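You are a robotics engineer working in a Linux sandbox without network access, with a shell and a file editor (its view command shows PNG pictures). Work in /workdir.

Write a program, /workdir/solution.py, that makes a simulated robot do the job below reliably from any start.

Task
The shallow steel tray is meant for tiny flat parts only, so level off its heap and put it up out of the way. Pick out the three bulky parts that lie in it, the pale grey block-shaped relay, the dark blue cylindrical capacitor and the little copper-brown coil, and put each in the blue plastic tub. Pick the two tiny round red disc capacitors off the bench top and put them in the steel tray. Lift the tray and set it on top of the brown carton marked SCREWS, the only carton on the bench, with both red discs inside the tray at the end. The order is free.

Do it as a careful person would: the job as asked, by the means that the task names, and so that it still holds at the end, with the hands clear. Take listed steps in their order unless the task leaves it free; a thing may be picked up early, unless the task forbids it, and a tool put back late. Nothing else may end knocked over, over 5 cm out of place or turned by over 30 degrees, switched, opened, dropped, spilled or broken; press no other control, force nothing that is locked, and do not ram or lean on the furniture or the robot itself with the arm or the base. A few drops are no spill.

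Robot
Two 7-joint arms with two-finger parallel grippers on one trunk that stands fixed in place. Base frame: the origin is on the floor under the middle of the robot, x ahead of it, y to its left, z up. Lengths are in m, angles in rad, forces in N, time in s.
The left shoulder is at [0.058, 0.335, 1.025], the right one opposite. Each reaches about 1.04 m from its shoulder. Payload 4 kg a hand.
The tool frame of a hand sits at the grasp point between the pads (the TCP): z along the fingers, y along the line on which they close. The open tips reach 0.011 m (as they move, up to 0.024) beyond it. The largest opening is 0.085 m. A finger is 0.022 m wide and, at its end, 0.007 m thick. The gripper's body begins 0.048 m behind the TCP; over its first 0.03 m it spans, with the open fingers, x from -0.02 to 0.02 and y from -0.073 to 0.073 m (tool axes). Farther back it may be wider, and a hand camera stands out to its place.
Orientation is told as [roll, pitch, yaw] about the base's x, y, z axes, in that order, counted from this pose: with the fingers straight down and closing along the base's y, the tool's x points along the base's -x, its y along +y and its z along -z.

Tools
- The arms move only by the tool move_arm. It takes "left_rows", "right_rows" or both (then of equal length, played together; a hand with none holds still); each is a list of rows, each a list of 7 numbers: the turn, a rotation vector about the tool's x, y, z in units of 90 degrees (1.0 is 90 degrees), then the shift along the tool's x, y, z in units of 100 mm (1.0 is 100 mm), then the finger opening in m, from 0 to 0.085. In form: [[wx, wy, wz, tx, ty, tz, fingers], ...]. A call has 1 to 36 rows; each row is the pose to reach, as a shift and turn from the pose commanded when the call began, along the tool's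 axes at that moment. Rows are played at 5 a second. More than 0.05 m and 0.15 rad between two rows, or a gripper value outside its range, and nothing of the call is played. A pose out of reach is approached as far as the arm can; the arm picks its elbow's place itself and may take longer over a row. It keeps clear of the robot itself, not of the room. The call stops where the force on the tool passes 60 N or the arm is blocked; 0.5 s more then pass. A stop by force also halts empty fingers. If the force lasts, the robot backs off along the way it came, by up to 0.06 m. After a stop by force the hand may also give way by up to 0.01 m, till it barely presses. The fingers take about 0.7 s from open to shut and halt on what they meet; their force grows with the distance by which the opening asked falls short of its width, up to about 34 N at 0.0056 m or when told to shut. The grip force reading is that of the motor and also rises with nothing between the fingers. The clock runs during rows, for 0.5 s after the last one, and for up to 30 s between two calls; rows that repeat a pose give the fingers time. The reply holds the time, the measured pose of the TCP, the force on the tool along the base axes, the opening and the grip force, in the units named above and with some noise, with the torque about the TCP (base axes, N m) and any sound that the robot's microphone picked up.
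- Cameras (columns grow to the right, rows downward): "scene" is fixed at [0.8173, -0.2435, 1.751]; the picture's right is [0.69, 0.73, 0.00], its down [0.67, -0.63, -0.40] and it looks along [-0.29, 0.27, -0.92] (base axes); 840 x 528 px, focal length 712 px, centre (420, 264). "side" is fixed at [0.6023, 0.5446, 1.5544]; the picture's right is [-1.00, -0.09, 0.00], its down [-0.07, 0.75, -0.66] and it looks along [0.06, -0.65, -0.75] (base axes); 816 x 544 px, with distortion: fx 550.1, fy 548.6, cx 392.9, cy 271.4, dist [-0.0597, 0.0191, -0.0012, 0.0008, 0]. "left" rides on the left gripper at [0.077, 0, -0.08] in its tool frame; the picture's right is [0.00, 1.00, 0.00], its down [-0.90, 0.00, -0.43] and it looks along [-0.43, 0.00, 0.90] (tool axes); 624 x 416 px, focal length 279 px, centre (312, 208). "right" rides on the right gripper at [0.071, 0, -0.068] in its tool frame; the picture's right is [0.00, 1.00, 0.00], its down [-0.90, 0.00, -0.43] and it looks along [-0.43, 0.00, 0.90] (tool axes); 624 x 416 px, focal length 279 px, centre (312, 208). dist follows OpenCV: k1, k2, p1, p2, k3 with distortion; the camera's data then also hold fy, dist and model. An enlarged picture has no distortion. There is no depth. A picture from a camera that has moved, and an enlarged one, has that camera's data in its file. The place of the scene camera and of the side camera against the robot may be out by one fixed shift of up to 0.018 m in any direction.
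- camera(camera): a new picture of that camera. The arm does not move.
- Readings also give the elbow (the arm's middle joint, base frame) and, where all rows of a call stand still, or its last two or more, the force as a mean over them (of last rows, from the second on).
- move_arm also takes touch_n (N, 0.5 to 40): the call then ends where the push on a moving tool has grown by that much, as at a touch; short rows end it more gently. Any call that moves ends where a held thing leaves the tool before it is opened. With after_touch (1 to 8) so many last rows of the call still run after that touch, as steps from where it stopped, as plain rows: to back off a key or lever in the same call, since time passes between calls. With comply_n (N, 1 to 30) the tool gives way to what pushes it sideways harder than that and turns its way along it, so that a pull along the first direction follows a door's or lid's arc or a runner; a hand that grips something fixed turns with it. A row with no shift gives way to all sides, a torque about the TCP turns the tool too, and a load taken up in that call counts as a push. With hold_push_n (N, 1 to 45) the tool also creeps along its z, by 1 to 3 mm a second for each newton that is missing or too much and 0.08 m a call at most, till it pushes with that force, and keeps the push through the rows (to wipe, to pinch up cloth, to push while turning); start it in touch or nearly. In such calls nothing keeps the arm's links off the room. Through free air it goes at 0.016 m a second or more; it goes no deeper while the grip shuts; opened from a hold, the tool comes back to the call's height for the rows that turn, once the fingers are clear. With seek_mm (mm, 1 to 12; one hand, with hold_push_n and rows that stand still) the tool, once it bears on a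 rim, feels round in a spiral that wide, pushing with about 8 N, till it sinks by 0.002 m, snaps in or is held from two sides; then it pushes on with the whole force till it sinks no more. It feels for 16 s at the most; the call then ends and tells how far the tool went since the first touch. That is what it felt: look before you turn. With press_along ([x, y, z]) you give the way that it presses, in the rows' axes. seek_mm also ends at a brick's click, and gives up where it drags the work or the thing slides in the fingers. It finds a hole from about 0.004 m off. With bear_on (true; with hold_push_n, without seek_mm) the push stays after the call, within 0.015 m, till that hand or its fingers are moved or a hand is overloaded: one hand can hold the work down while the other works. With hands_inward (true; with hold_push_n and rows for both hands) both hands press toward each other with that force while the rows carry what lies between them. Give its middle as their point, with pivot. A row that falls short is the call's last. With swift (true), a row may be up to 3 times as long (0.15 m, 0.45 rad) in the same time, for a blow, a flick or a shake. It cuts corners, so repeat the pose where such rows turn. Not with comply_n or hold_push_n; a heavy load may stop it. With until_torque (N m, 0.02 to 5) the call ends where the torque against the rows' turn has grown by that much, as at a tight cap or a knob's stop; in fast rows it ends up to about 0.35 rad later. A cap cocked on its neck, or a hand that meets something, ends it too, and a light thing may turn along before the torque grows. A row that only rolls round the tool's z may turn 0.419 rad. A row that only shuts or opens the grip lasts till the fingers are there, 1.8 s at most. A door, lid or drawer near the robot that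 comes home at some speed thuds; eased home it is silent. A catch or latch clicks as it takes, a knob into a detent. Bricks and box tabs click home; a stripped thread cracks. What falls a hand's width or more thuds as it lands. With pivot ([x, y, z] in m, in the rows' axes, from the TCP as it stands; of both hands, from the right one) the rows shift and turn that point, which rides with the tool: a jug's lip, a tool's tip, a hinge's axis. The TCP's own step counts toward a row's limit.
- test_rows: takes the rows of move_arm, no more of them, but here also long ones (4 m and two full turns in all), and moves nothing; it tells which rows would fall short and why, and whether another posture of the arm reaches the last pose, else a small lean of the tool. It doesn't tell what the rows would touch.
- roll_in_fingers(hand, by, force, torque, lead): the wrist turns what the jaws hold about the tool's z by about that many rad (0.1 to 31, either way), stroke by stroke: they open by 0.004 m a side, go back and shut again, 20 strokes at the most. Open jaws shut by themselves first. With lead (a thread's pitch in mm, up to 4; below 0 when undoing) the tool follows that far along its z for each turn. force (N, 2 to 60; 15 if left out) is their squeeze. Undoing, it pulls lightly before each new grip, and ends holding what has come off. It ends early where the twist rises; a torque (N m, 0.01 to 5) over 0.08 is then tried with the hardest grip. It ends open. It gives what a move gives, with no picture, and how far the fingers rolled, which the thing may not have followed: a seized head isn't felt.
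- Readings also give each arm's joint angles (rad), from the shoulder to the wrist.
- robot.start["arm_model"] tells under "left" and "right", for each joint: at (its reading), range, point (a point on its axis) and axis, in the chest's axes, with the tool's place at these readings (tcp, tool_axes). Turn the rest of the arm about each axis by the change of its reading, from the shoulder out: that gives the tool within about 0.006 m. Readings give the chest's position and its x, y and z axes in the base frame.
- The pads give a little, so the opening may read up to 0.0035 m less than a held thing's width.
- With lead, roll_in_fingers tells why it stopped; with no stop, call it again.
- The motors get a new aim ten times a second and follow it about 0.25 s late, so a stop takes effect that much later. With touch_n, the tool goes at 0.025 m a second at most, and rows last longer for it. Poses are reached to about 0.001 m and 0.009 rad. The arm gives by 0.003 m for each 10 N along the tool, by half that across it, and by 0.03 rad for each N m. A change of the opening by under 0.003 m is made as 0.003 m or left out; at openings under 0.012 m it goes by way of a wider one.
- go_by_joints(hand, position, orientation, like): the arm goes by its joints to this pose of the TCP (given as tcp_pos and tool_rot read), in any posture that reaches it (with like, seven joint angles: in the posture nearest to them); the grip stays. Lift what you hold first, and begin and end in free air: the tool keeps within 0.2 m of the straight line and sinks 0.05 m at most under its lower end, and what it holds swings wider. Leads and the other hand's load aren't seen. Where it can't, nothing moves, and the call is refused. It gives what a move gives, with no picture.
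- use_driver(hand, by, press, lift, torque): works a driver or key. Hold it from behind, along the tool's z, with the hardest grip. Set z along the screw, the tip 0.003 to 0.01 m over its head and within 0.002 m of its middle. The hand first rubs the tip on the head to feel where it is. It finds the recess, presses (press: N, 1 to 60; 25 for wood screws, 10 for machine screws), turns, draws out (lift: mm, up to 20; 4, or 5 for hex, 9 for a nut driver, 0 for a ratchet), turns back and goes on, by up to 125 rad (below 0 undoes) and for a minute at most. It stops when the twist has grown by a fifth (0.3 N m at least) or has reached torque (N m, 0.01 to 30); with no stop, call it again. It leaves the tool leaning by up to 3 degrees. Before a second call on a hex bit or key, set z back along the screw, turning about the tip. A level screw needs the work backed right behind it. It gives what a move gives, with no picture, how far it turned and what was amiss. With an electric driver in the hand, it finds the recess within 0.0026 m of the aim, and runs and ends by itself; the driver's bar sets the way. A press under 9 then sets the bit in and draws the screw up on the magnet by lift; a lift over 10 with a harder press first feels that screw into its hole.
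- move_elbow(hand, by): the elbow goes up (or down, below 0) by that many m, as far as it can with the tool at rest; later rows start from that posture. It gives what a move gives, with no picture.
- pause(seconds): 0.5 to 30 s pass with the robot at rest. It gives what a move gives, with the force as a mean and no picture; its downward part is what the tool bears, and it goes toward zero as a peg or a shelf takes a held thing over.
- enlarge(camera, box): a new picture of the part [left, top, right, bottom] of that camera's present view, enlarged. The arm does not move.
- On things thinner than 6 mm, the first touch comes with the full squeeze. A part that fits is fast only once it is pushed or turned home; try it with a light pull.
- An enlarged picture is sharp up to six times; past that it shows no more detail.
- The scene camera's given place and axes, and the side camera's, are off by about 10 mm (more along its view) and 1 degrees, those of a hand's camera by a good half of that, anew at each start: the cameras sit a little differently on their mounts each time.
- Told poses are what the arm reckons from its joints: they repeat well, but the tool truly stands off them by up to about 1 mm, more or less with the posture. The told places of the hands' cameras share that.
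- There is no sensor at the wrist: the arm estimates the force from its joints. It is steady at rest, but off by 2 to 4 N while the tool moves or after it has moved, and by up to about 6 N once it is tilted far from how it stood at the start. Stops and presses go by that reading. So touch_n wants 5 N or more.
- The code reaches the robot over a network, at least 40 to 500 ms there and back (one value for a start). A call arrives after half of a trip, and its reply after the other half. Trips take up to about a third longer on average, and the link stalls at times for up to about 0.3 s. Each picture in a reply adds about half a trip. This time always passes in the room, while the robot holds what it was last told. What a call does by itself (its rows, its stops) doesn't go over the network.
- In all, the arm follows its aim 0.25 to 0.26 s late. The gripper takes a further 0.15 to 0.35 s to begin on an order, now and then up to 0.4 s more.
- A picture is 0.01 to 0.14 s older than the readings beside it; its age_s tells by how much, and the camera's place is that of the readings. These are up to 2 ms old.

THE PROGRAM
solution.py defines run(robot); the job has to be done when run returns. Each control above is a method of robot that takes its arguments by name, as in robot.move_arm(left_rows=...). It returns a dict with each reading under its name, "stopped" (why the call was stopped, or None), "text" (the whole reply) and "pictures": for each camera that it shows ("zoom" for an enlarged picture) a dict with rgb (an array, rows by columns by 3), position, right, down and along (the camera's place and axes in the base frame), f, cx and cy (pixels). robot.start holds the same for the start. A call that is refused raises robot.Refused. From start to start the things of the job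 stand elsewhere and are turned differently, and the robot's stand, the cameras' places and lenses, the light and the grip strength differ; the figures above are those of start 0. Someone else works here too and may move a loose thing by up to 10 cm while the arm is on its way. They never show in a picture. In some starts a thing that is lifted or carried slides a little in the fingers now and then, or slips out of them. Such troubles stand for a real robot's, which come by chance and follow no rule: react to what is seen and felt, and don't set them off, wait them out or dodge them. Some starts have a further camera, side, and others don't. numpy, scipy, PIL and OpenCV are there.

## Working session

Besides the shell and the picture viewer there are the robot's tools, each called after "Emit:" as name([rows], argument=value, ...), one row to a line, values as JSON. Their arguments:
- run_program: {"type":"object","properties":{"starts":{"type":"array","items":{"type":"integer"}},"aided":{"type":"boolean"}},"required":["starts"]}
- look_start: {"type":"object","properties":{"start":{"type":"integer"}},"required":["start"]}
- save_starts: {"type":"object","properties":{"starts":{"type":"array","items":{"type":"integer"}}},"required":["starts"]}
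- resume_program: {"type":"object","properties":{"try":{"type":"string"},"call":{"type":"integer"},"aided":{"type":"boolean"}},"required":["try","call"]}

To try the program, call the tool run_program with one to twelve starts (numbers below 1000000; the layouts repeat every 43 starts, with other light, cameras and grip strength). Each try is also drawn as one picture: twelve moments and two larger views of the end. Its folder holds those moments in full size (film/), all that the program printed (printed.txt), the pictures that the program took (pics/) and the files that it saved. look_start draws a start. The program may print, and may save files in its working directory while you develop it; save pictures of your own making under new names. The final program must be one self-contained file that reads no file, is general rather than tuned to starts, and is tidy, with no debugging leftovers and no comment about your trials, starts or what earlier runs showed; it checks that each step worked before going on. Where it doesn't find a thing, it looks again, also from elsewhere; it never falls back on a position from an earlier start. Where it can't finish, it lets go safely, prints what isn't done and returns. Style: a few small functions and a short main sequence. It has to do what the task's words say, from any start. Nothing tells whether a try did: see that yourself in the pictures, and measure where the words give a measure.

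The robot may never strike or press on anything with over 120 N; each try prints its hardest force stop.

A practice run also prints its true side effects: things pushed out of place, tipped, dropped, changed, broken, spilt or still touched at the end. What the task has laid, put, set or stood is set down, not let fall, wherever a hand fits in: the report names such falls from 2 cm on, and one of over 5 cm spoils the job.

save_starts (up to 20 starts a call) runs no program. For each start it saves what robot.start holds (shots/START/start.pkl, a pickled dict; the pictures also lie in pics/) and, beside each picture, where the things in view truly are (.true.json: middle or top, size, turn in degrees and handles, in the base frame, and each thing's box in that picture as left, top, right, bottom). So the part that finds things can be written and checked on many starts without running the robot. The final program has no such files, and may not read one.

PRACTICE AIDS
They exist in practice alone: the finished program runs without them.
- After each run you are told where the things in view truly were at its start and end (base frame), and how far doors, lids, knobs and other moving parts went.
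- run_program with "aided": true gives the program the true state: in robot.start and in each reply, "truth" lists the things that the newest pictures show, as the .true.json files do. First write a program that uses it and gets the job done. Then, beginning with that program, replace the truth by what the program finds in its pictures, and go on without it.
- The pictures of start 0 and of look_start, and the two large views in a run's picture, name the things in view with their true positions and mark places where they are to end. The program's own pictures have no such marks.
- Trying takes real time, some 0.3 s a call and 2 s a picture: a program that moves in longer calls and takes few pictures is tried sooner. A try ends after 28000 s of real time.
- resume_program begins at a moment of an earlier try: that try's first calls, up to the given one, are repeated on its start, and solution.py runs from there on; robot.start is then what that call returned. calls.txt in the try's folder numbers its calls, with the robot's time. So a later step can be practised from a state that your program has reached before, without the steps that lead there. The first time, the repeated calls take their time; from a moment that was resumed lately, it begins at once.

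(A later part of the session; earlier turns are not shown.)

```bash
cd /workdir && cat src/e_job.py
```

```text
# ---------------------------------------------------------------- the job

PARTS = (RELAY, COIL, CAPACITOR)
MAY_HOLD = {TUB: PARTS, TRAY: (*PARTS, DISC, DISC), CARTON: (TRAY,)}


class Scene:
    """What is known about the bench, and the ways of looking at it with the arm in use."""

    def __init__(self, robot):
        self.left, self.right = Arm(robot, "left"), Arm(robot, "right")
        self.arm = self.left
        self.known = {}         # the latest sight of each kind of thing
        self.contents = {container: [] for container in MAY_HOLD}
        self.first_survey, self.last_survey = {}, {}
        self.followed_up = []   # the matches in the last survey that have had a close look

    def fixtures(self, but=None):
        return [thing for shape, thing in self.known.items() if shape.bulky and shape is not but]

    def grounded(self, thing):
        """The thing, standing on whatever is under it; a disc seen higher up stays there."""
        under = [box.floor[2] for box in self.fixtures(thing.shape) if box.covers(thing.foot)
                 and (not thing.shape.bulky or thing.shape in MAY_HOLD[box.shape])]
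        ground = max(under, default=self.arm.bench)
        if thing.shape is DISC and thing.foot[2] > ground + 0.005:
            return thing
        return replace(thing, foot=np.r_[thing.foot[:2], ground])

    def use(self, arm):
        """Change to this arm, and calibrate its camera if it is new to the job."""
        if arm is not self.arm:
            self.arm.park()
            self.arm = arm
        if not arm.calibration:
            self.first_survey[arm] = self.last_survey[arm] = arm.calibrate()
        return arm.calibration is not None

    def candidates(self, shape, allowed):
        """Where to look for a thing: where it last was, then by the last survey, then by a new one."""
        arm = self.arm
        if shape in self.known:
            yield self.known[shape]
            if shape is DISC:
                point = np.r_[self.known[DISC].foot[:2], arm.bench]
                yield from perched_discs(arm.overlook(point, 1.6), point, allowed)[:1]
        for fresh in (False, True):
            areas = [(np.array([0.75, 0.15 * arm.sign, arm.bench]), 0.42)]
            if fresh:
                self.last_survey[arm], self.followed_up = arm.survey(), []
                areas += [(box.floor, 0.12) for box in self.fixtures() if shape is not CARTON
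                          and box.shape is CARTON]
            for centre, radius in areas:
                found = matches(self.last_survey[arm], shape, centre, radius, allowed,
                                self.followed_up, sure=0.6)
                yield from itertools.islice(found, 7 if shape is DISC else 3 if fresh else 1)

    def is_genuine(self, thing, views):
        """False for look-alikes: red things that aren't discs, and parts never seen in the tray."""
        if thing.shape is DISC:
            return is_round(views, thing)
        if thing.shape.bulky or any(box.covers(thing.foot) for box in self.fixtures(CARTON)):
            return True
        return not locate(self.first_survey[self.arm], thing.shape, thing.foot, 0.005, sure=0.6)

    def find(self, shape, allowed=anywhere):
        """The thing as seen from close above, and those views; (None, None) if it is nowhere."""
        for guess in self.candidates(shape, allowed):
            point = self.grounded(guess).foot
            views = self.arm.overlook(point, shape.zoom)
            found = matches(views, shape, point, min(0.2 / shape.zoom - 0.03, 0.13), allowed, [])
            for thing in itertools.islice(found, 3):
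                if self.is_genuine(thing, views):
                    yaw = lead_heading(views, thing) if shape is DISC else thing.yaw
                    self.known[shape] = self.grounded(replace(thing, yaw=yaw))
                    return self.known[shape], views
        return None, None

    def look_into(self, container, views):
        """Note what lies in or on the container."""
        box, found = self.known[container], []
        for shape in MAY_HOLD[container]:
            free = outside(found, 0.003)
            thing = locate(views, shape, box.floor, 0.08, lambda p: box.takes(shape, p) & free(p),
                           sure=0.78 if container is TUB else 1)
            found += [thing] if thing else []
        self.contents[container] = found

    def count(self, shape, container):
        """How many things of the shape a new look shows in the container."""
        if container is CARTON and not self.arm.load:   # a tray on top would hide too much of it
            views = self.arm.overlook(self.known[CARTON].foot, CARTON.zoom)
        elif not (views := self.find(container)[1]):
            return 0
        self.look_into(container, views)
        return sum(thing.shape is shape for thing in self.contents[container])


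def confirm(arm, thing):
    """One more look from where the hand is: the thing as it lies now, or None if it has moved."""
    shape = thing.shape
    views = [(arm.look_past_fingers if shape is DISC else arm.look)(thing.foot, shape.zoom)]
    if shape.bulky:
        here = best_fit(views, shape, thing.foot, 0.005, 0.002, [thing.yaw])
        rival = best_fit(views, shape, thing.foot, 0.11, 0.002, thing.yaw + np.linspace(-.6, .6, 9))
        return thing if here.score > max(0.25, rival.score - 0.25) else None
    seen = locate(views, shape, thing.foot, 0.02, sure=0.8)
    if seen and np.linalg.norm(seen.foot - thing.foot) < 0.004:
        if shape is DISC or abs(wrap(seen.yaw - thing.yaw, np.pi)) < 0.2:
            return replace(thing, foot=seen.foot)
    return None


def plan_among_neighbours(scene, thing, views, failed):
    """A pose and a grip for the thing that keep clear of all that the views show."""
    arm, least_lean = scene.arm, 0.0
    tray = scene.known[TRAY]
    if thing.shape is TRAY:
        far = np.linalg.norm((scene.known[CARTON].foot - arm.shoulder)[:2])
        least_lean = np.arcsin(np.clip((far - 0.68) / WRIST, 0, 0.6))
    elif tray.covers(thing.foot, 0.1) and (tray := locate(views, TRAY, tray.foot, 0.11)):
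        scene.known[TRAY] = tray
        scene.look_into(TRAY, views)
    thing = scene.grounded(thing)
    others = scene.fixtures(thing.shape)
    others += [part for part in scene.contents[TRAY]
               if thing.shape is TRAY or not part.covers(thing.foot)]
    terrain = Terrain(thing.foot + thing.shape.wall * UP, others, views, thing)
    return plan_pick(arm, terrain, thing, failed, least_lean)


def pick(scene, thing, views, failed):
    """Try once to take the thing; returns whether it is held."""
    arm = scene.arm
    pose, grip = plan_among_neighbours(scene, thing, views, failed)
    if pose is None:
        return False
    failed.append(pose)
    arm.travel(backed(pose, HOVER), opening=grip.width + grip.slack)
    if grip.drag:
        arm.drag(pose, grip.drag)
    elif seen := confirm(arm, thing):
        arm.take(scene.grounded(seen), grip, shifted(pose, seen.foot - thing.foot))
    return arm.load is not None


def set_down(scene, box, failed, trusted):
    """Try once to set the load down; it is let go only on the container's floor."""
    arm, shape, contents = scene.arm, scene.arm.load.thing.shape, scene.contents[box.shape]
    terrain = Terrain(box.floor, scene.fixtures(shape) + contents)
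    pose = plan_put(arm, terrain, box, free_spots(box, contents), failed)
    if pose is None:
        return
    way = np.linspace(arm.pose[:3, 3], pose[:3, 3], 20)
    past_carton = scene.known[CARTON].covers(way, 0.045).any()
    arm.travel(backed(pose, HOVER), HIGH if past_carton else LOW)
    if arm.load and (trusted or confirm(arm, box)):
        above = arm.touch_down(pose, 9 if shape is TRAY else 5)
        if not -0.005 < above < 0.012 * (1 + len(failed)):
            failed.append(pose)
        elif arm.load and (trusted or confirm(arm, box)):
            arm.let_go(arm.load.release)


def put(scene, container):
    """Set the load down in the container, looking for that again if it seems to have moved."""
    arm, load, failed, trusted = scene.arm, scene.arm.load, [], False
    for _ in range(4):
        box = scene.known[container]
        if arm.load:
            set_down(scene, box, failed, trusted)
        if arm.load:
            scene.count(load.thing.shape, container)
            trusted = np.linalg.norm(scene.known[container].foot - box.foot) < 0.01
    arm.put_back()
    scene.known[load.thing.shape] = scene.grounded(replace(load.thing, foot=arm.left_at * (1, 1, 0)))


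def deliver(scene, shape, container, wanted=1):
    """Bring things of the shape to the container till that many are seen in it."""
    failed, misses, there = [], 0, 0
    for _ in range(ATTEMPTS * wanted):
        thing, views = scene.find(shape, lambda points: ~scene.known[container].takes(shape, points))
        if thing:
            if not pick(scene, thing, views, failed):
                continue
            put(scene, container)
            failed.clear()
        before, there = there, scene.count(shape, container)
        misses += thing is None
        if there >= wanted or misses == 2:
            break
        if there > before:
            scene.known.pop(shape, None)
    return there >= wanted


def work(scene, todo):
    """Do the steps, striking each off the list once it is seen to be done."""
    if not (scene.use(scene.right) and all(scene.find(shape)[0] for shape in (CARTON, TUB, TRAY))):
        return
    for shape in PARTS:
        scene.known[shape] = Thing(shape, scene.known[TRAY].floor)
        if deliver(scene, shape, TUB):
            todo.remove(f"{shape.name} in the tub")
    if scene.use(scene.left):
        deliver(scene, DISC, TRAY, 2)
    scene.use(scene.right)
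    if deliver(scene, TRAY, CARTON):
        todo.remove("tray on the carton")
    if scene.count(DISC, TRAY) == 2 or deliver(scene, DISC, TRAY, 2):
        todo.remove("both discs in the tray")


def run(robot):
    warnings.simplefilter("ignore", RuntimeWarning)     # unseen points are NaN on purpose
    scene = Scene(robot)
    todo = [f"{shape.name} in the tub" for shape in PARTS]
    todo += ["both discs in the tray", "tray on the carton"]
    try:
        work(scene, todo)
    except robot.Refused as reason:
        print("The robot refused a call:", reason)
    with contextlib.suppress(robot.Refused):
        scene.arm.put_back()
        scene.arm.park()
    print("Not done: " + ", ".join(todo) if todo else "All done.")
```

```bash
cd /workdir && cat src/c_arm.py src/d_plan.py
```

```text
# ---------------------------------------------------------------- moving

class Arm:
    """One arm with its gripper and its hand camera."""

    def __init__(self, robot, side):
        self.robot, self.side, self.reading = robot, side, robot.start
        self.sign = 1 if side == "left" else -1
        self.shoulder = np.add(robot.start["chest position"], (0.058, 0.335 * self.sign, 0))
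        self.mount = np.linalg.inv(self.pose) @ camera_pose(robot.start["pictures"][side])
        self.calibration = None     # the mount's error and the bench's tone
        self.bench = BENCH_GUESS
        self.opening = WIDE
        self.load = None
        self.left_at = None         # where the last load was let go or lost

    @property
    def pose(self):
        turn = Rotation.from_euler("xyz", self.reading[f"{self.side}_tool_rot"])
        return frame(self.reading[f"{self.side}_tcp_pos"], turn * Rotation.from_euler("y", np.pi))

    @property
    def width(self):
        return self.reading[f"{self.side}_grip_width"]

    def holds(self, grip):
        gone = "left the tool" in (self.reading["stopped"] or "")
        pressing = self.reading[f"{self.side}_grip_force"] > 1.5
        return pressing and not gone and 0.0012 + 0.7 * grip.squeeze < self.width < grip.width + 0.014

    def bearing(self, points):
        return np.arctan2(points[..., 1] - self.shoulder[1], points[..., 0] - self.shoulder[0])

    def wrist(self, poses):
        return poses[..., :3, 3] - WRIST * poses[..., :3, 2] - self.shoulder

    def reaches(self, poses):
        heading = np.arctan2(poses[..., 1, 0], poses[..., 0, 0])
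        spin = wrap(heading - self.bearing(poses[..., :3, 3]))
        return (np.linalg.norm(self.wrist(poses), axis=-1) < REACH) & (abs(spin) < MOST_SPIN)

    def drawn_in(self, pose):
        """The pose, moved toward the shoulder if it is out of reach."""
        wrist = self.wrist(pose)
        allowed = np.sqrt((REACH + 0.006) ** 2 - wrist[2] ** 2) / np.hypot(*wrist[:2])
        return shifted(pose, min(allowed - 1, 0) * wrist * (1, 1, 0))

    def unfold(self, pose):
        """A pose as place, lean and spin, which can be blended without overwinding the wrist."""
        axis = np.cross(pose[:3, 2], UP)
        lean = axis / np.sinc(np.arccos(min(-pose[2, 2], 1)) / np.pi)
        x, y, _ = Rotation.from_rotvec(-lean).apply(pose[:3, 0])
        middle = self.bearing(pose[:3, 3]) - 0.4 * self.sign
        return np.r_[pose[:3, 3], lean, middle + wrap(np.arctan2(y, x) - middle)]

    def go(self, *waypoints, step=0.04, rest=2, **guard):
        """Move through the waypoints; returns why the move was stopped, or None."""
        path = []
        for start, end in itertools.pairwise(map(self.unfold, [self.pose, *waypoints])):
            count = max(np.linalg.norm((end - start)[:3]) / step,
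                        np.linalg.norm((end - start)[3:]) / (3 * max(step, 0.01)))
            path += list(np.linspace(start, end, int(count) + 2)[1:])
        path = np.array(path + path[-1:] * rest)
        poses = frame(path[:, :3], Rotation.from_rotvec(path[:, 3:6]) * attitude(path[:, 6]))
        for chunk in np.array_split(poses, len(poses) // 36 + 1):
            moves = np.linalg.inv(self.pose) @ chunk
            turns = Rotation.from_matrix(moves[:, :3, :3]).as_rotvec() / (np.pi / 2)
            rows = np.column_stack([turns, moves[:, :3, 3] * 10, np.full(len(chunk), self.opening)])
            self.reading = self.robot.move_arm(**{f"{self.side}_rows": rows.tolist()}, **guard)
            if self.load and not self.holds(self.load.grip):
                self.forget_load()
                return "the load is gone"
            if self.reading["stopped"]:
                return self.reading["stopped"]
            if np.linalg.norm(self.unfold(self.pose) - self.unfold(chunk[-1])) > 0.03:
                return FELL_SHORT
        return None

    def travel(self, target, height=HIGH, opening=None):
        """Go up, across with the TCP at least this high above the bench, and down to the target."""
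        if self.reading[f"{self.side}_joint angles"][1] < 0 and not self.load:
            self.unwind()
        up, over = (self.drawn_in(shifted(pose, max(self.bench + height - pose[2, 3], 0) * UP))
                    for pose in (self.pose, target))
        if self.load or opening in (None, self.opening):
            return self.go(up, over, self.drawn_in(target), step=0.02 if self.load else 0.04)
        self.go(up, rest=0)
        self.opening = opening
        return self.go(over, rest=3) or self.go(self.drawn_in(target))

    def unwind(self):
        """Go back to the starting pose in the usual posture, far from the shoulder's stops."""
        position = self.robot.start[f"{self.side}_tcp_pos"]
        orientation = self.robot.start[f"{self.side}_tool_rot"]
        self.go(self.drawn_in(shifted(self.pose, (position[2] - self.pose[2, 3]) * UP)))
        with contextlib.suppress(self.robot.Refused):
            self.reading = self.robot.go_by_joints(hand=self.side, position=position,
                                                   orientation=orientation, like=USUAL_POSTURE)

    def park(self):
        self.travel(frame((0.48, 0.45 * self.sign, self.bench + 0.3), attitude(0.0)), opening=WIDE)

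    def set_fingers(self, opening):
        self.opening = opening
        self.go(self.pose, rest=4)

    def touch_down(self, pose, force=5):
        """Go gently along the fingers till they meet something; returns how far above the pose."""
        self.go(backed(pose, 0.006), step=0.005, rest=0, touch_n=force + 3)
        self.go(backed(pose, -0.006), step=0.0015, rest=0, touch_n=force)
        return self.pose[2, 3] - pose[2, 3]

    def take(self, thing, grip, pose):
        """Feel for the floor beside the thing, grip it and lift it a little; let go if that fails."""
        if self.touch_down(pose) < 0.006:
            self.go(backed(self.pose, -0.0005 if thing.shape is DISC else thing.shape.bite / 4))
            self.set_fingers(grip.squeeze)
            if self.holds(grip):
                self.load = Load(thing, grip, self.pose)
                self.go(self.drawn_in(shifted(self.pose, 0.015 * UP)), step=0.005)
        if not self.load:
            self.let_go(grip.width + grip.slack)

    def drag(self, pose, distance):
        """Rest the shut fingers on a disc and draw it along the tool's x; not if they meet more."""
        if self.touch_down(pose) < 0.007:
            pressed = shifted(self.pose, -0.002 * UP)
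            self.go(pressed, shifted(pressed, distance * pose[:3, 0]), step=0.004)
        self.go(backed(self.pose, 0.045), step=0.015, rest=0)

    def forget_load(self):
        if self.load:
            self.left_at, self.load = apply(self.pose, self.load.points.mean(0)), None

    def let_go(self, opening):
        self.forget_load()
        self.set_fingers(opening)
        self.go(backed(self.pose, 0.045), step=0.015, rest=0)

    def put_back(self):
        """Return the load, if there is one, to where it was taken from."""
        if load := self.load:
            self.travel(backed(load.taken, HOVER))
            self.touch_down(load.taken)
            self.let_go(load.release)

    def viewpoint(self, point, distance, spin=0.0, lean=0.445):
        """The pose that puts the camera this far from the point; by default right above it."""
        bearing = self.bearing(point)
        pose = frame(point, attitude(bearing, lean) * Rotation.from_euler("z", -spin))
        camera = pose @ self.mount
        return shifted(pose, point - camera[:3, 3] - distance * camera[:3, 2])

    def look(self, point=None, zoom=1, masked=True):
        """A picture from where the hand is, enlarged round the point."""
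        pose = self.pose
        head = pose @ self.mount
        if zoom == 1:
            picture = self.robot.camera(camera=self.side)["pictures"][self.side]
        else:
            whole = View(self.robot.start["pictures"][self.side], head, [])
            whole.camera, size = head, np.array(whole.rgb.shape[1::-1])
            middle = whole.pixels(point).clip(size / zoom / 2, size - size / zoom / 2)
            box = np.r_[middle - size / zoom / 2, middle + size / zoom / 2].astype(int).tolist()
            picture = self.robot.enlarge(camera=self.side, box=box)["pictures"]["zoom"]
        pieces = fingers(self.width) + ([self.load.points] if self.load else [])
        view = View(picture, head, [apply(pose, piece) for piece in pieces if masked])
        return view.develop(*self.calibration) if self.calibration else view

    def look_past_fingers(self, point, zoom):
        """A picture for exact aiming: its camera is placed by the finger tips that it shows."""
        tips = apply(self.pose, np.array([HALF_PAD, 0, tip(self.width)]))
        view = self.look((point + tips) / 2, zoom, masked=False)
        view.camera = shifted(view.camera, -finger_offset(view, self.pose, self.width))
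        return view

    def overlook(self, point, zoom):
        """Three pictures from above the point; a held tray stays level and off to the side."""
        above, spread = self.viewpoint(point, 0.26), 0.025
        if self.load and self.load.thing.shape is TRAY:
            offset = (point - self.pose[:3, 3]) * (1, 1, 0) + 0.05 * UP
            above, spread = shifted(self.pose, offset), 0.07
        views = []
        for offset in ((0, -1, 0), (0, 1, 0), (-1.8, 0, 0)):
            self.travel(shifted(above, spread * np.array(offset)), opening=WIDE)
            views.append(self.look(point, zoom))
        return views

    def survey(self, nearer=0.0):
        """Wide pictures of this arm's side of the bench, from several sides."""
        views = []
        for x, y, distance, spin, lean in SURVEY:
            point = np.array([x - nearer, y * self.sign, self.bench])
            self.travel(self.viewpoint(point, distance, *np.radians([spin * self.sign, lean])),
                        opening=WIDE)
            views.append(self.look())
        return views

    def calibrate(self):
        """Survey the bench till the camera's mount and the bench's height are known."""
        views = []
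        for nearer in (0, 0.03, -0.03):
            views += self.survey(nearer)
            if result := fit_mount(views):
                error, points = result
                self.calibration, self.bench = (error, bench_tone(views, error, points)), points[0, 2]
                return [view.develop(*self.calibration) for view in views]
        return []


# ---------------------------------------------------------------- choosing poses

@dataclass(frozen=True)
class Grip:
    """A way to take a thing: the spot between the pads and their heading, in the thing's frame."""
    spot: tuple
    heading: float
    width: float
    slack: float = 0.010    # the fingers come down this much wider
    squeeze: float = 0.0    # the opening asked for to hold it
    cost: float = 0.0
    leans: tuple = (0, 45)  # least and most lean, most skew and most roll, in degrees
    skew: int = 10
    roll: int = 10
    backward: float = 0.0   # the added cost of fingers that point against the thing's heading
    drag: float = 0.0       # if set, the thing is not gripped but drawn this far

    def tilts(self):
        """Every allowed flip, skew, lean and roll of the hand."""
        leans = np.arange(self.leans[0], self.leans[1] + 1, 2.5)
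        return np.radians(combinations((0, 180), range(-self.skew, self.skew + 1, 5),
                                       {*leans, *-leans}, range(-self.roll, self.roll + 1, 5)))


ENDWISE = np.pi / 2
GRIPS = {
    RELAY: [Grip((0, 0), 0, .020), Grip((0, 0), ENDWISE, .028, cost=.2)],
    COIL: [Grip((0, 0), 0, .0115), Grip((0, 0), 0, .0115, .005, cost=.2),
           Grip((0, 0), ENDWISE, .018, .018, cost=1.5)],
    CAPACITOR: [Grip((0, 0), 0, .0145), Grip((0, 0), 0, .0145, .005, cost=.2),
                Grip((0, 0), ENDWISE, .033, .018, cost=1.5)],
    # A disc is held lightly, best with the pads' corners where its leads leave it.
    DISC: [Grip((x, 0), 0, .009, slack, .0055, cost + 100 * abs(x - .007), (30, 45), skew, 0, 0.15)
           for x in (.006, .007, .008)
           for slack, skew, cost in ((.0065, 10, 0), (.004, 5, .15), (.011, 35, .1))]
    + [Grip((.0005, 0), 0, .009, slack, .0075, cost, (0, 45), 10, 0)
       for slack, cost in ((.0065, .5), (.004, .65))]
    + [Grip((.004, 0), ENDWISE, .0165, slack, .012, cost, (0, 30), 5, 0)
       for slack, cost in ((.0075, 1.2), (.0045, 1.4))],
    TRAY: [Grip((x, y), 0, .003, .014, cost=12 * abs(x), skew=0, roll=0)
           for x in (-.03, -.015, 0, .015, .03) for y in (-.043, .043)]
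    + [Grip((x, y), ENDWISE, .003, .014, cost=.4 + 12 * abs(y), skew=0, roll=0)
       for x in (-.063, .063) for y in (-.015, 0, .015)],
}
DRAGS = {DISC: [Grip((0, 0), 0, 0, 0, cost=1.5, drag=distance) for distance in (-.025, .025)]}


@dataclass(frozen=True)
class Load:
    """What a hand holds: the thing as it lay, the grip, and the tool's pose as it was taken."""
    thing: Thing
    grip: Grip
    taken: np.ndarray

    @property
    def points(self):
        """Points on the thing, in the tool's frame."""
        length, width, height = self.thing.shape.size
        box = block((-length / 2, -width / 2, 0), (length / 2, width / 2, height), length / 8)
        return apply(np.linalg.inv(self.taken) @ self.thing.pose, box)

    @property
    def release(self):
        return self.grip.width + 0.007


def distance_to(mask, cell):
    return cv2.distanceTransform(np.uint8(~mask), cv2.DIST_L2, 5) * cell


class Terrain:
    """How crowded the space above a spot is, in layers that are thinnest near the floor."""
    CELL, HALF, HEIGHT, LAYERS = 0.001, 0.13, 0.1, 60

    def __init__(self, centre, things, views=(), target=None):
        self.centre, grid = centre, plane(centre, self.HALF, self.CELL)
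        top, gap = np.zeros(grid.shape[:2]), 1.0
        if target:
            top = relief(views, plane(target.foot, self.HALF, self.CELL)) + target.foot[2]
            top[target.covers(grid, 0.006 if target.shape.bulky else 0.002)] = 0
        if target and target.shape is DISC:
            fine = plane(target.foot, self.HALF, self.CELL / 3)
            gap = distance_to(litter(views, target, fine), self.CELL / 3)[::3, ::3]
        for thing in sorted(things, key=lambda thing: thing.foot[2]):
            top[thing.covers(grid)] = thing.foot[2] + thing.shape.size[2]
            top[thing.covers(grid, -thing.shape.wall)] = thing.floor[2]
        self.crowding = np.zeros((self.LAYERS + 1, *top.shape))
        for layer in range(self.LAYERS):
            height = self.HEIGHT * (layer / self.LAYERS) ** 2
            solid = top > centre[2] + max(height, 0.002)
            room = distance_to(solid, self.CELL) - distance_to(~solid, self.CELL)
            self.crowding[layer] = 3 * (1 - room / (0.0045 + height / 20)).clip(0, 3) ** 2
            for litter_height, weight in ((THIN_LITTER, 4), (LITTER, 0.5)):
                room = np.hypot(gap, max(height - litter_height, 0))
                self.crowding[layer] += weight * (1 - room / 0.003).clip(0) ** 2

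    def cost(self, points):
        x, y, z = np.moveaxis(points - self.centre, -1, 0)
        index = np.array([np.sqrt(abs(z) / self.HEIGHT) * self.LAYERS,
                          (x + self.HALF) / self.CELL + 0.5, (y + self.HALF) / self.CELL + 0.5])
        cells = np.ravel_multi_index(index.astype(int), self.crowding.shape, mode="clip")
        return self.crowding.take(cells).max(-1, initial=0)


def cheapest(arm, terrain, poses, costs, points, failed):
    """Slide the poses down to the floor; the cost and pose of the best that is in reach and new."""
    corners = points[ConvexHull(points).vertices]
    lowest = (poses[:, 2, :3] @ corners.T).min(1) + poses[:, 2, 3]
    poses = backed(poses, (lowest - terrain.centre[2]) / poses[:, 2, 2])
    for pose in failed:
        difference = (poses - pose)[:, :3] * (1, 3, 1, 70)
        costs = costs + 0.8 * np.exp(-(difference ** 2).sum((1, 2)))
    order = np.argsort(costs)
    order = order[arm.reaches(poses[order])]
    least, best = np.inf, None
    for chunk in np.array_split(order, len(order) // 500 + 1):
        for some in (points[:0], points[::23], points):
            totals = costs[chunk] + terrain.cost(apply(poses[chunk], some))
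            chunk, totals = chunk[totals < least], totals[totals < least]
        if len(chunk):
            least, best = totals.min(), poses[chunk[totals.argmin()]]
    return least, best


def plan_drag(arm, terrain, thing, failed, grip):
    """The cost and pose of drawing a hemmed-in thing into the open under the fingers' edge."""
    poses = frame(thing.foot, attitude(np.radians(range(0, 360, 5))))
    poses = shifted(poses, np.copysign(HALF_PAD - 0.004, grip.drag) * poses[:, :3, 0])
    points = np.vstack([gripper(0) + (x, 0, 0) for x in np.linspace(0, grip.drag, 3)])
    return cheapest(arm, terrain, poses, np.full(len(poses), grip.cost), points, failed)


def plan_pick(arm, terrain, thing, failed, least_lean=0.0):
    """The pose and grip of the clearest way to take the thing, or else to free it."""
    plans = [(*plan_drag(arm, terrain, thing, failed, grip), grip)
             for grip in DRAGS.get(thing.shape, [])]
    for grip in GRIPS[thing.shape]:
        flip, skew, lean, roll = grip.tilts()
        poses = frame(apply(thing.pose, np.r_[grip.spot, thing.shape.bite]),
                      attitude(thing.yaw + grip.heading + flip + skew, lean, roll))
        from_corner = np.minimum(thing.shape.bite / 2 / np.sin(abs(lean) + 1e-6), HALF_PAD)
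        poses = shifted(poses, np.copysign(HALF_PAD - from_corner, lean)[:, None] * poses[:, :3, 0])
        costs = (grip.cost + 2 * (abs(lean) - 0.3) ** 2 + 0.1 * (lean < 0) + 2.5 * skew ** 2
                 + grip.backward * (lean * np.cos(flip) < 0)
                 + 12 * roll ** 2 + 30 * (least_lean - lean).clip(0) * (least_lean > 0))
        points = np.vstack([gripper(grip.width + grip.slack), *fingers(grip.width)[:4]])
        plans.append((*cheapest(arm, terrain, poses, costs, points, failed), grip))
    return min(plans, key=lambda plan: plan[0])[1:]


def plan_put(arm, terrain, container, spots, failed):
    """The clearest pose that sets the load on one of the spots (x, y, cost) of the container."""
    load = arm.load
    _, lean, roll = Rotation.from_matrix(load.taken[:3, :3] * (1, -1, -1)).as_euler("ZYX")
    tilts = [0] if load.thing.shape is TRAY else [-20, -10, 0, 10, 20]
    heading, more_lean, more_roll = np.radians(combinations(range(0, 360, 10), tilts, tilts))
    heading += container.yaw
    poses = frame(container.floor + load.thing.shape.size[2] / 2 * UP,
                  attitude(heading, more_lean - lean, more_roll + roll))
    poses = shifted(poses, -poses[:, :3, :3] @ load.points.mean(0))
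    spin = wrap(heading - arm.bearing(container.foot))
    costs = 2 * (more_lean ** 2 + more_roll ** 2) + 0.03 * spin ** 2
    poses = np.vstack([shifted(poses, container.pose[:3, :2] @ spot[:2]) for spot in spots])
    costs = np.concatenate([costs + spot[2] for spot in spots])
    way_in = [load.points - (0, 0, back) for back in (0, 0.015, 0.03)]
    return cheapest(arm, terrain, poses, costs, np.vstack([gripper(load.release), *way_in]), failed)[1]


def free_spots(container, contents):
    """Spots (x, y, cost) in the container: the tub is filled from its ends, others from the middle."""
    if container.shape is TUB:
        x, y = combinations(np.linspace(-.048, .048, 33), np.linspace(-.012, .012, 5))
        return np.column_stack([x, y, 20 * (.048 - abs(x)) * (len(contents) < 2)])
    x, y = combinations(np.linspace(-.03, .03, 5), (-.015, 0, .015))
    points = apply(container.pose, np.column_stack([x, y, 0 * x]))
    return np.column_stack([x, y, 15 * np.hypot(x, y) + ~outside(contents, 0.018)(points)])
```

```bash
cd /workdir && cat src/a_geom.py src/b_vision.py
```

```text
"""Move the tray's bulky parts to the tub, put the two red discs in the tray, set it on the carton.

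Everything is found with the hand cameras, which are first calibrated against the bench top.
Poses are 4x4 matrices in the base frame; lengths are in m and angles in rad.
"""
import contextlib
import itertools
import warnings
from dataclasses import dataclass, replace

import cv2
import numpy as np
from scipy.optimize import least_squares
from scipy.spatial import ConvexHull
from scipy.spatial.transform import Rotation

UP = np.array([0.0, 0.0, 1.0])
WRIST, REACH = 0.3095, 0.722    # TCP to wrist, and farthest wrist from the shoulder
MOST_SPIN = np.radians(128)     # of the camera's side, away from straight outward
USUAL_POSTURE = [0, 0.4, -0.6, 1.4, 0.2, 1.4, 2.5]
HALF_PAD, WIDE = 0.011, 0.085
HOVER = 0.06                    # the last look is taken this far back from a grip
HIGH, LOW = 0.15, 0.09          # heights of travel above the bench: over the carton, over the rest
BENCH_GUESS = 0.76              # only aims the first pictures; the height is then measured
THIN_LITTER, LITTER = 0.0025, 0.0065    # the heights of resistors and wires, and of screws
ATTEMPTS = 7
FELL_SHORT = "the arm fell short"

# Survey pictures: aim x, aim y (mirrored for the right hand), distance, spin and lean in degrees.
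SURVEY = [(0.72, 0.22, 0.34, -110, 10), (0.72, 0.10, 0.28, -55, 15), (0.74, 0.05, 0.36, 0, 25),
          (0.74, 0.30, 0.36, 0, 25), (0.68, 0.25, 0.30, 55, 15), (0.74, 0.20, 0.34, 105, 10)]


@dataclass(frozen=True)
class Shape:
    """How a kind of thing looks; a tone is log(R/G), log(G/B), log brightness against the bench."""
    name: str
    size: tuple         # length, width, height
    outline: float      # the height at which its outline shows from above
    tone: tuple
    spread: tuple       # how far its tone may stray
    least_score: float
    zoom: float = 1.0   # of the close looks
    bite: float = 0.0   # the height at which the pads are centred on it
    wall: float = 0.0   # thickness of wall and floor, if it is hollow

    @property
    def bulky(self):
        return self.size[0] > 0.05


TRAY = Shape("tray", (.130, .090, .020), .019, (-.08, -.12, 0), (.07, .07, 9), .8, 1, .011, .004)
TUB = Shape("tub", (.130, .070, .040), .040, (-.28, -.62, 0), (.2, .25, 9), .8, wall=.005)
CARTON = Shape("carton", (.190, .150, .090), .090, (.09, .15, .25), (.06, .07, .5), .65)
RELAY = Shape("relay", (.028, .020, .022), .022, (-.07, -.17, .5), (.05, .05, .25), .8, 1.6, .009)
COIL = Shape("coil", (.016, .011, .011), .006, (.40, .21, 0), (.17, .17, 9), .8, 1.6, .005)
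CAPACITOR = Shape("capacitor", (.030, .014, .014), .007, (-.10, -.60, -.3), (.08, .2, .5), .8, 1.6, .006)
DISC = Shape("disc", (.009, .009, .004), .002, (.78, 0, 0), (.27, .2, 9), .9, 3, .0007)


@dataclass(frozen=True)
class Thing:
    """A thing as it was seen: the middle of its foot and the heading of its length."""
    shape: Shape
    foot: np.ndarray
    yaw: float = 0.0
    score: float = 0.0

    @property
    def pose(self):
        return frame(self.foot, Rotation.from_euler("z", self.yaw))

    @property
    def floor(self):
        """The middle of the surface on which other things lie in it or on it."""
        return self.foot + (self.shape.wall or self.shape.size[2]) * UP

    def covers(self, points, margin=0.0):
        """Which of the points are within its footprint, grown by the margin."""
        local = np.abs(apply(np.linalg.inv(self.pose), points))
        return (local[..., :2] < np.array(self.shape.size[:2]) / 2 + margin).all(-1)

    def takes(self, shape, points):
        """At which of the points a thing of that shape would be well in it or on it."""
        return self.covers(points, -shape.size[1] / 4)


# ---------------------------------------------------------------- geometry

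def frame(position, rotation):
    """Poses from positions and rotations, one or many."""
    matrix = rotation.as_matrix()
    poses = np.zeros(matrix.shape[:-2] + (4, 4))
    poses[..., :3, :3], poses[..., :3, 3], poses[..., 3, 3] = matrix, position, 1
    return poses


def attitude(heading, lean=0.0, roll=0.0):
    """Fingers down, with the camera's side toward the heading and the fingers leaning that way."""
    angles = np.broadcast_arrays(heading, -lean, roll + np.pi)
    return Rotation.from_euler("ZYX", np.stack(angles, -1))


def apply(poses, points):
    if poses.ndim == 2:
        return points @ poses[:3, :3].T + poses[:3, 3]
    return points @ poses[:, :3, :3].transpose(0, 2, 1) + poses[:, None, :3, 3]


def shifted(poses, offset):
    poses = poses.copy()
    poses[..., :3, 3] += offset
    return poses


def backed(poses, distance):
    return shifted(poses, -np.asarray(distance)[..., None] * poses[..., :3, 2])


def wrap(angle, period=2 * np.pi):
    return (angle + period / 2) % period - period / 2


def plane(centre, half, cell):
    """A level square grid of points; its rows run along x and its columns along y."""
    steps = np.arange(-round(half / cell), round(half / cell) + 1) * cell
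    return centre + np.stack(np.broadcast_arrays(steps[:, None], steps, 0.0), -1)


def combinations(*choices):
    return np.array(list(itertools.product(*choices))).T


def block(low, high, spacing):
    """Points that fill a box."""
    counts = np.ceil(np.abs(np.subtract(high, low)) / spacing).astype(int) + 1
    return combinations(*map(np.linspace, low, high, counts)).T


def tip(opening):
    """How far the finger tips reach beyond the TCP."""
    return np.sqrt(0.0572 ** 2 - (opening / 2 - 0.005) ** 2) - 0.0332


def fingers(opening):
    """Points on the fingers, as a list of convex pieces from the pads back to the links."""
    inner, end = opening / 2, tip(opening)
    boxes = [((-.011, inner, end), (.011, inner + .007, end - .004), .002),
             ((-.011, inner, end - .004), (.011, inner + .007, end - .036), .007),
             ((-.007, inner + .008, end - .006), (.007, inner + .013, end - .036), .007),
             ((-.012, inner + .010, end - .039), (.012, inner + .021, end - .042), .011),
             ((-.014, inner + .005, end - .044), (.014, inner + .031, end - .05), .01),
             ((-.020, 0, -.045), (.020, max(.062, inner + .031), -.07), .02)]
    return [block(*box) * (1, side, 1) for box in boxes for side in (-1, 1)]


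def gripper(opening):
    """Points on the fingers, the gripper's body and its camera."""
    return np.vstack([*fingers(opening), block((-.04, -.04, -.095), (.093, .04, -.08), .027)])


# ---------------------------------------------------------------- seeing

def tones(rgb):
    red, green, blue = np.log(rgb.astype(np.float32) + 8).transpose(2, 0, 1)
    return np.dstack([red - green, green - blue, (red + green + blue) / 3])


def camera_pose(picture):
    axes = np.column_stack([picture[axis] for axis in ("right", "down", "along")])
    return frame(picture["position"], Rotation.from_matrix(axes))


def blur(image, sigma):
    return cv2.GaussianBlur(image, (0, 0), sigma)


class View:
    """A hand camera's picture; hidden lists the convex pieces of the hand and its load."""

    def __init__(self, picture, head, hidden):
        self.rgb, self.focal = picture["rgb"], picture["f"]
        self.centre = np.array([picture["cx"], picture["cy"]]) - 0.5
        self.head, self.hidden = head, hidden
        self.camera = self.told = camera_pose(picture)
        self.tone = None

    def corrected(self, error):
        """The camera's true pose, given the shift and turn of its mount."""
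        mount = frame(error[:3], Rotation.from_rotvec(error[3:6]))
        return self.head @ mount @ np.linalg.inv(self.head) @ self.told

    def develop(self, error, bench_tone):
        """Apply the calibration and blank out what the hand hides."""
        self.camera = self.corrected(error)
        mask = np.zeros(self.rgb.shape[:2], np.uint8)
        for points in self.hidden:
            hull = cv2.convexHull(self.pixels(points).astype(np.int32))
            cv2.fillConvexPoly(mask, hull, 1)
            cv2.polylines(mask, [hull], True, 1, int(self.focal / 25))
        self.tone = blur(tones(self.rgb) - np.float32(bench_tone), 0.6)
        self.tone[mask > 0] = np.nan
        return self

    def pixels(self, points):
        local = apply(np.linalg.inv(self.camera), points)
        return self.focal * local[..., :2] / np.maximum(local[..., 2:], 0.01) + self.centre

    def sample(self, grid):
        """The tones at a grid of points; NaN where the picture doesn't show them."""
        return cv2.remap(self.tone, self.pixels(grid).astype(np.float32), None,
                         cv2.INTER_LINEAR, borderValue=[np.nan] * 3)


def matched_rays(views):
    """For each feature that two views share: their indices, and its ray in either camera."""
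    sift = cv2.SIFT_create(2000, contrastThreshold=0.015, enable_precise_upscale=True)
    features = [sift.detectAndCompute(cv2.cvtColor(view.rgb, cv2.COLOR_RGB2GRAY), None)
                for view in views]
    pairs, rays = [], []
    for pair in itertools.combinations(range(len(views)), 2):
        for best, second in cv2.BFMatcher().knnMatch(*(features[i][1] for i in pair), k=2):
            if best.distance < 0.8 * second.distance:
                pairs.append(pair)
                rays.append([[*(features[i][0][k].pt - views[i].centre) / views[i].focal, 1]
                             for i, k in zip(pair, (best.queryIdx, best.trainIdx))])
    return np.array(pairs), np.array(rays)


def fit_mount(views):
    """The error of the camera's mount and points on the bench top, or None if the views don't agree."""
    pairs, rays = matched_rays(views)

    def sights(error, chosen):
        cameras = np.array([view.corrected(error) for view in views])[pairs[chosen]]
        return cameras[..., :3, 3], np.einsum("nkab,nkb->nka", cameras[..., :3, :3], rays[chosen])

    def crossings(error, chosen=slice(None)):
        origin, ray = sights(error, chosen)
        normal, base = np.cross(ray[:, 0], ray[:, 1]), origin[:, 1] - origin[:, 0]
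        area = np.linalg.norm(normal, axis=1)
        depth = (np.cross(base, ray[:, 1]) * normal).sum(1) / area ** 2
        return (base * normal).sum(1) / area, origin[:, 0, 2] + depth * ray[:, 0, 2]

    def on_bench(error):
        origin, ray = sights(error, likely)
        return origin + ray * ((error[6] - origin[..., 2]) / ray[..., 2])[..., None]

    gap, height = crossings(np.zeros(6))
    likely = (abs(gap) < 0.025) & (abs(height - BENCH_GUESS) < 0.15)
    rough = least_squares(lambda error: crossings(error, likely)[0] * 1000, np.zeros(6),
                          loss="cauchy", f_scale=0.5, x_scale=0.01, bounds=(-0.04, 0.04)).x
    gap, height = crossings(rough)
    likely &= abs(gap) < 0.0015
    bench = max(height[likely], key=lambda z: (abs(height[likely] - z) < 0.002).sum(), default=0)
    likely &= abs(height - bench) < 0.003
    if likely.sum() < 60:
        return None
    fit = least_squares(lambda error: np.diff(on_bench(error)[..., :2], axis=1).ravel() * 1000,
                        [*rough, bench], loss="cauchy", f_scale=0.4, x_scale=0.01)
    return (fit.x[:6], on_bench(fit.x)[:, 0]) if np.median(abs(fit.fun)) < 0.5 else None


def bench_tone(views, error, points):
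    """The usual tone of the bench top round those of its points that lie straight ahead."""
    points = points[np.argsort(abs(points[:, 1]))[:len(points) // 4]]
    patches = points[:, None] + block((-0.008, -0.008, 0), (0.008, 0.008, 0), 0.004)
    return np.nanmedian([view.develop(error, 0).sample(patches) for view in views], (0, 1, 2))


def finger_offset(view, tool, opening):
    """How far from their reckoned place the picture shows the plain faces of the two finger tips."""
    edges = np.linalg.norm(np.gradient(blur(tones(view.rgb), 1.5), axis=(0, 1)), axis=(0, 3)) ** 0.5
    offsets = block((-0.003, -0.003, 0), (0.003, 0.003, 0), 0.0001) @ tool[:3, :3].T

    def strength(*corners):
        points = block(*corners, 0.0007) + (HALF_PAD, opening / 2, tip(opening) - 0.003)
        points = apply(tool, np.vstack([points, points * (1, -1, 1)])) + offsets[:, None]
        return cv2.remap(edges, np.float32(view.pixels(points)), None, cv2.INTER_LINEAR).mean(1)

    sides = sum(strength((0, y, -.001), (0, y, -.006)) for y in (.0018, .0067))
    end, face = strength((0, .0005, 0), (0, .006, 0)), strength((0, .003, -.001), (0, .0055, -.005))
    return offsets[(sides + 2 * end - 3 * face).argmax()]


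def evidence(views, shape, grid, cell):
    """Over all views: how like the shape each point is coloured, and the tone's steps in x, y."""
    reach = max(1, round(0.0007 / cell))
    total = seen = 0
    for view in views:
        tone = view.sample(grid)
        likeness = np.exp(-(((tone - shape.tone) / shape.spread) ** 2).sum(-1) / 2)
        steps = [np.roll(tone, reach, axis) - np.roll(tone, -reach, axis) for axis in (0, 1)]
        layers = np.dstack([np.float32(likeness), *steps])
        total, seen = total + np.nan_to_num(layers), seen + np.uint8(np.isfinite(layers))
    return total / (np.float32(0.75) * seen + 0.25 * len(views))


def outline_scores(layers, yaw, length, width):
    """How well a rectangle of this size (in cells) fits at each cell, by colour and by edges."""
    size = layers.shape[:2]
    turn = cv2.getRotationMatrix2D(((size[0] - 1) / 2,) * 2, -np.degrees(yaw), 1)
    layers = cv2.warpAffine(layers, turn, size)

    def mean(image, rows, columns):
        return cv2.blur(image, (int(columns) // 2 * 2 + 1, int(rows) // 2 * 2 + 1))

    def edges(steps, rows, columns, axis, span):
        strength = np.linalg.norm(mean(steps, rows, columns), axis=-1)
        strength /= strength + 0.2
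        return sum(np.roll(strength, side * round(span / 2), axis) for side in (-1, 1))

    rim = 0.25 * width + 2
    share = length * width / ((length + rim) * (width + rim))
    inside = mean(layers[..., 0], length, width)
    around = (mean(layers[..., 0], length + rim, width + rim) - share * inside) / (1 - share)
    along = np.float32(np.cos(yaw)) * layers[..., 1:4] + np.float32(np.sin(yaw)) * layers[..., 4:]
    across = np.float32(np.cos(yaw)) * layers[..., 4:] - np.float32(np.sin(yaw)) * layers[..., 1:4]
    sides = edges(along, 1, 0.7 * width, 0, length) + edges(across, 0.8 * length, 1, 1, width)
    return cv2.warpAffine(inside - around + sides / 4, turn, size, flags=cv2.WARP_INVERSE_MAP | 1)


def anywhere(points):
    return np.ones(points.shape[:-1], bool)


def outside(things, margin):
    """A test for points that none of the things covers."""
    return lambda points: anywhere(points) & ~np.any([t.covers(points, margin) for t in things], 0)


def best_fit(views, shape, centre, radius, cell, yaws, allowed=anywhere):
    length, width, _ = shape.size
    grid = plane(centre, radius + 0.8 * length, cell)
    layers = evidence(views, shape, grid + shape.outline * UP, cell)
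    barred = (np.linalg.norm(grid - centre, axis=-1) > radius) | ~allowed(grid)
    fits = []
    for yaw in yaws:
        scores = outline_scores(layers, yaw, length / cell, width / cell)
        scores[barred] = -1
        fits.append(Thing(shape, grid.reshape(-1, 3)[scores.argmax()], yaw, scores.max()))
    return max(fits, key=lambda thing: thing.score)


def locate(views, shape, centre, radius, allowed=anywhere, sure=1.0):
    """The best match for the shape standing at the centre's height within the radius, or None."""
    cell = min(shape.size[1] / 9, 0.002)
    turns = 1 if shape is DISC else 45 if shape.bulky else 12
    rough = best_fit(views, shape, centre, radius, cell, np.arange(turns) * np.pi / turns, allowed)
    yaws = rough.yaw + np.linspace(-1, 1, min(turns, 13)) * np.pi / turns
    fine = best_fit(views, shape, rough.foot, 2.5 * cell, cell / 4, yaws, allowed)
    return fine if fine.score > sure * shape.least_score else None


def matches(views, shape, centre, radius, allowed, seen, sure=1.0):
    """Matches for the shape, best first; each is added to those seen, which are left out."""
    def unseen(points):
        return allowed(points) & outside([t for t in seen if t.shape is shape], 0.008)(points)

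    while thing := locate(views, shape, centre, radius, unseen, sure):
        seen.append(thing)
        yield thing


def is_round(views, disc):
    """Whether the red patch is a disc of the right size, and not a switch or a sleeve."""
    cell = 0.0004
    red = evidence(views, DISC, plane(disc.foot + DISC.outline * UP, 0.011, cell), cell)[..., 0] > 0.3
    for outline in cv2.findContours(np.uint8(red), cv2.RETR_EXTERNAL, cv2.CHAIN_APPROX_SIMPLE)[0]:
        radius, area = cv2.minEnclosingCircle(outline)[1], cv2.contourArea(cv2.convexHull(outline))
        if 0.0042 < radius * cell < 0.0062 and area > 0.6 * np.pi * radius ** 2:
            return True
    return False


def perched_discs(views, centre, allowed):
    """Discs near the centre that lie at its height or on top of something, best first."""
    found = (matches(views, DISC, centre + height * UP, 0.08, allowed, [])
             for height in np.arange(0, 0.06, 0.002))
    discs = [disc for some in found for disc in itertools.islice(some, 4) if is_round(views, disc)]
    return sorted(discs, key=lambda disc: -disc.score)


def lead_heading(views, disc):
    """The way that a disc's two bright wire leads point."""
    cell, headings = 0.0002, np.radians(np.arange(0, 360, 2))[:, None]
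    grid = plane(disc.foot + 0.002 * UP, 0.015, cell)
    blue = [view.sample(grid) @ np.float32([-1 / 3, -2 / 3, 1]) for view in views]
    thin = np.nanmean([cv2.morphologyEx(blur(image, 0.8), cv2.MORPH_TOPHAT, np.ones((7, 7)))
                       for image in blue], 0)
    thin = np.sqrt(np.nan_to_num(thin, posinf=0, neginf=0).clip(0))
    out = np.linspace(0.0055, 0.012, 20)
    support = 1.0
    for side in (-1, 1):
        lead = (out + 1j * side * (0.001 + 0.075 * out)) * np.exp(1j * headings) / cell
        columns, rows = (np.float32(part + len(grid) // 2) for part in (lead.imag, lead.real))
        support = support * cv2.remap(thin, columns, rows, cv2.INTER_LINEAR).mean(1)
    return headings[support.argmax(), 0]


def relief(views, grid):
    """How high the bulky things stand above the grid, by stereo."""
    heights, costs = np.arange(0, 0.05, 0.002), []
    for height in heights:
        samples = [view.sample(grid + height * UP) for view in views]
        gaps = [first - second for first, second in itertools.combinations(samples, 2)]
        gap = np.nanmean([abs(gap - np.nanmedian(gap[::4, ::4], (0, 1))).sum(-1) for gap in gaps], 0)
        costs.append(blur(np.nan_to_num(gap, nan=np.nanmedian(gap)), 1.5))
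    costs = np.array(costs)
    costs[1:] = 1.25 * costs[1:] + np.median(costs[0]) * (0.2 + 15 * heights[1:, None, None])
    tall = cv2.morphologyEx(np.float32(heights[costs.argmin(0)]), cv2.MORPH_OPEN, np.ones((7, 7)))
    return tall * (tall > LITTER)


def litter(views, disc, grid):
    """Where small things lie round the disc: their edges are crisp, the bench's marks soft or tiny."""
    samples = [view.sample(grid + 0.0015 * UP) for view in views]
    detail = [blur(np.linalg.norm(tone - blur(tone, 1.5), axis=-1), 1.5) for tone in samples]
    ahead, aside, _ = np.moveaxis(apply(np.linalg.inv(disc.pose), grid), -1, 0)
    own = (np.hypot(ahead, aside) < 0.0066) | (abs(ahead - 0.007) < 0.007) & (abs(aside) < 0.0042)
    crisp = (np.nanmean(detail, 0) > 0.04) & ~own
    _, labels, stats, _ = cv2.connectedComponentsWithStats(np.uint8(crisp))
    areas = stats[labels, cv2.CC_STAT_AREA] * np.linalg.norm(grid[1, 0] - grid[0, 0]) ** 2
    return cv2.erode(np.uint8((labels > 0) & (areas > 0.000009)), np.ones((3, 3))) > 0
```

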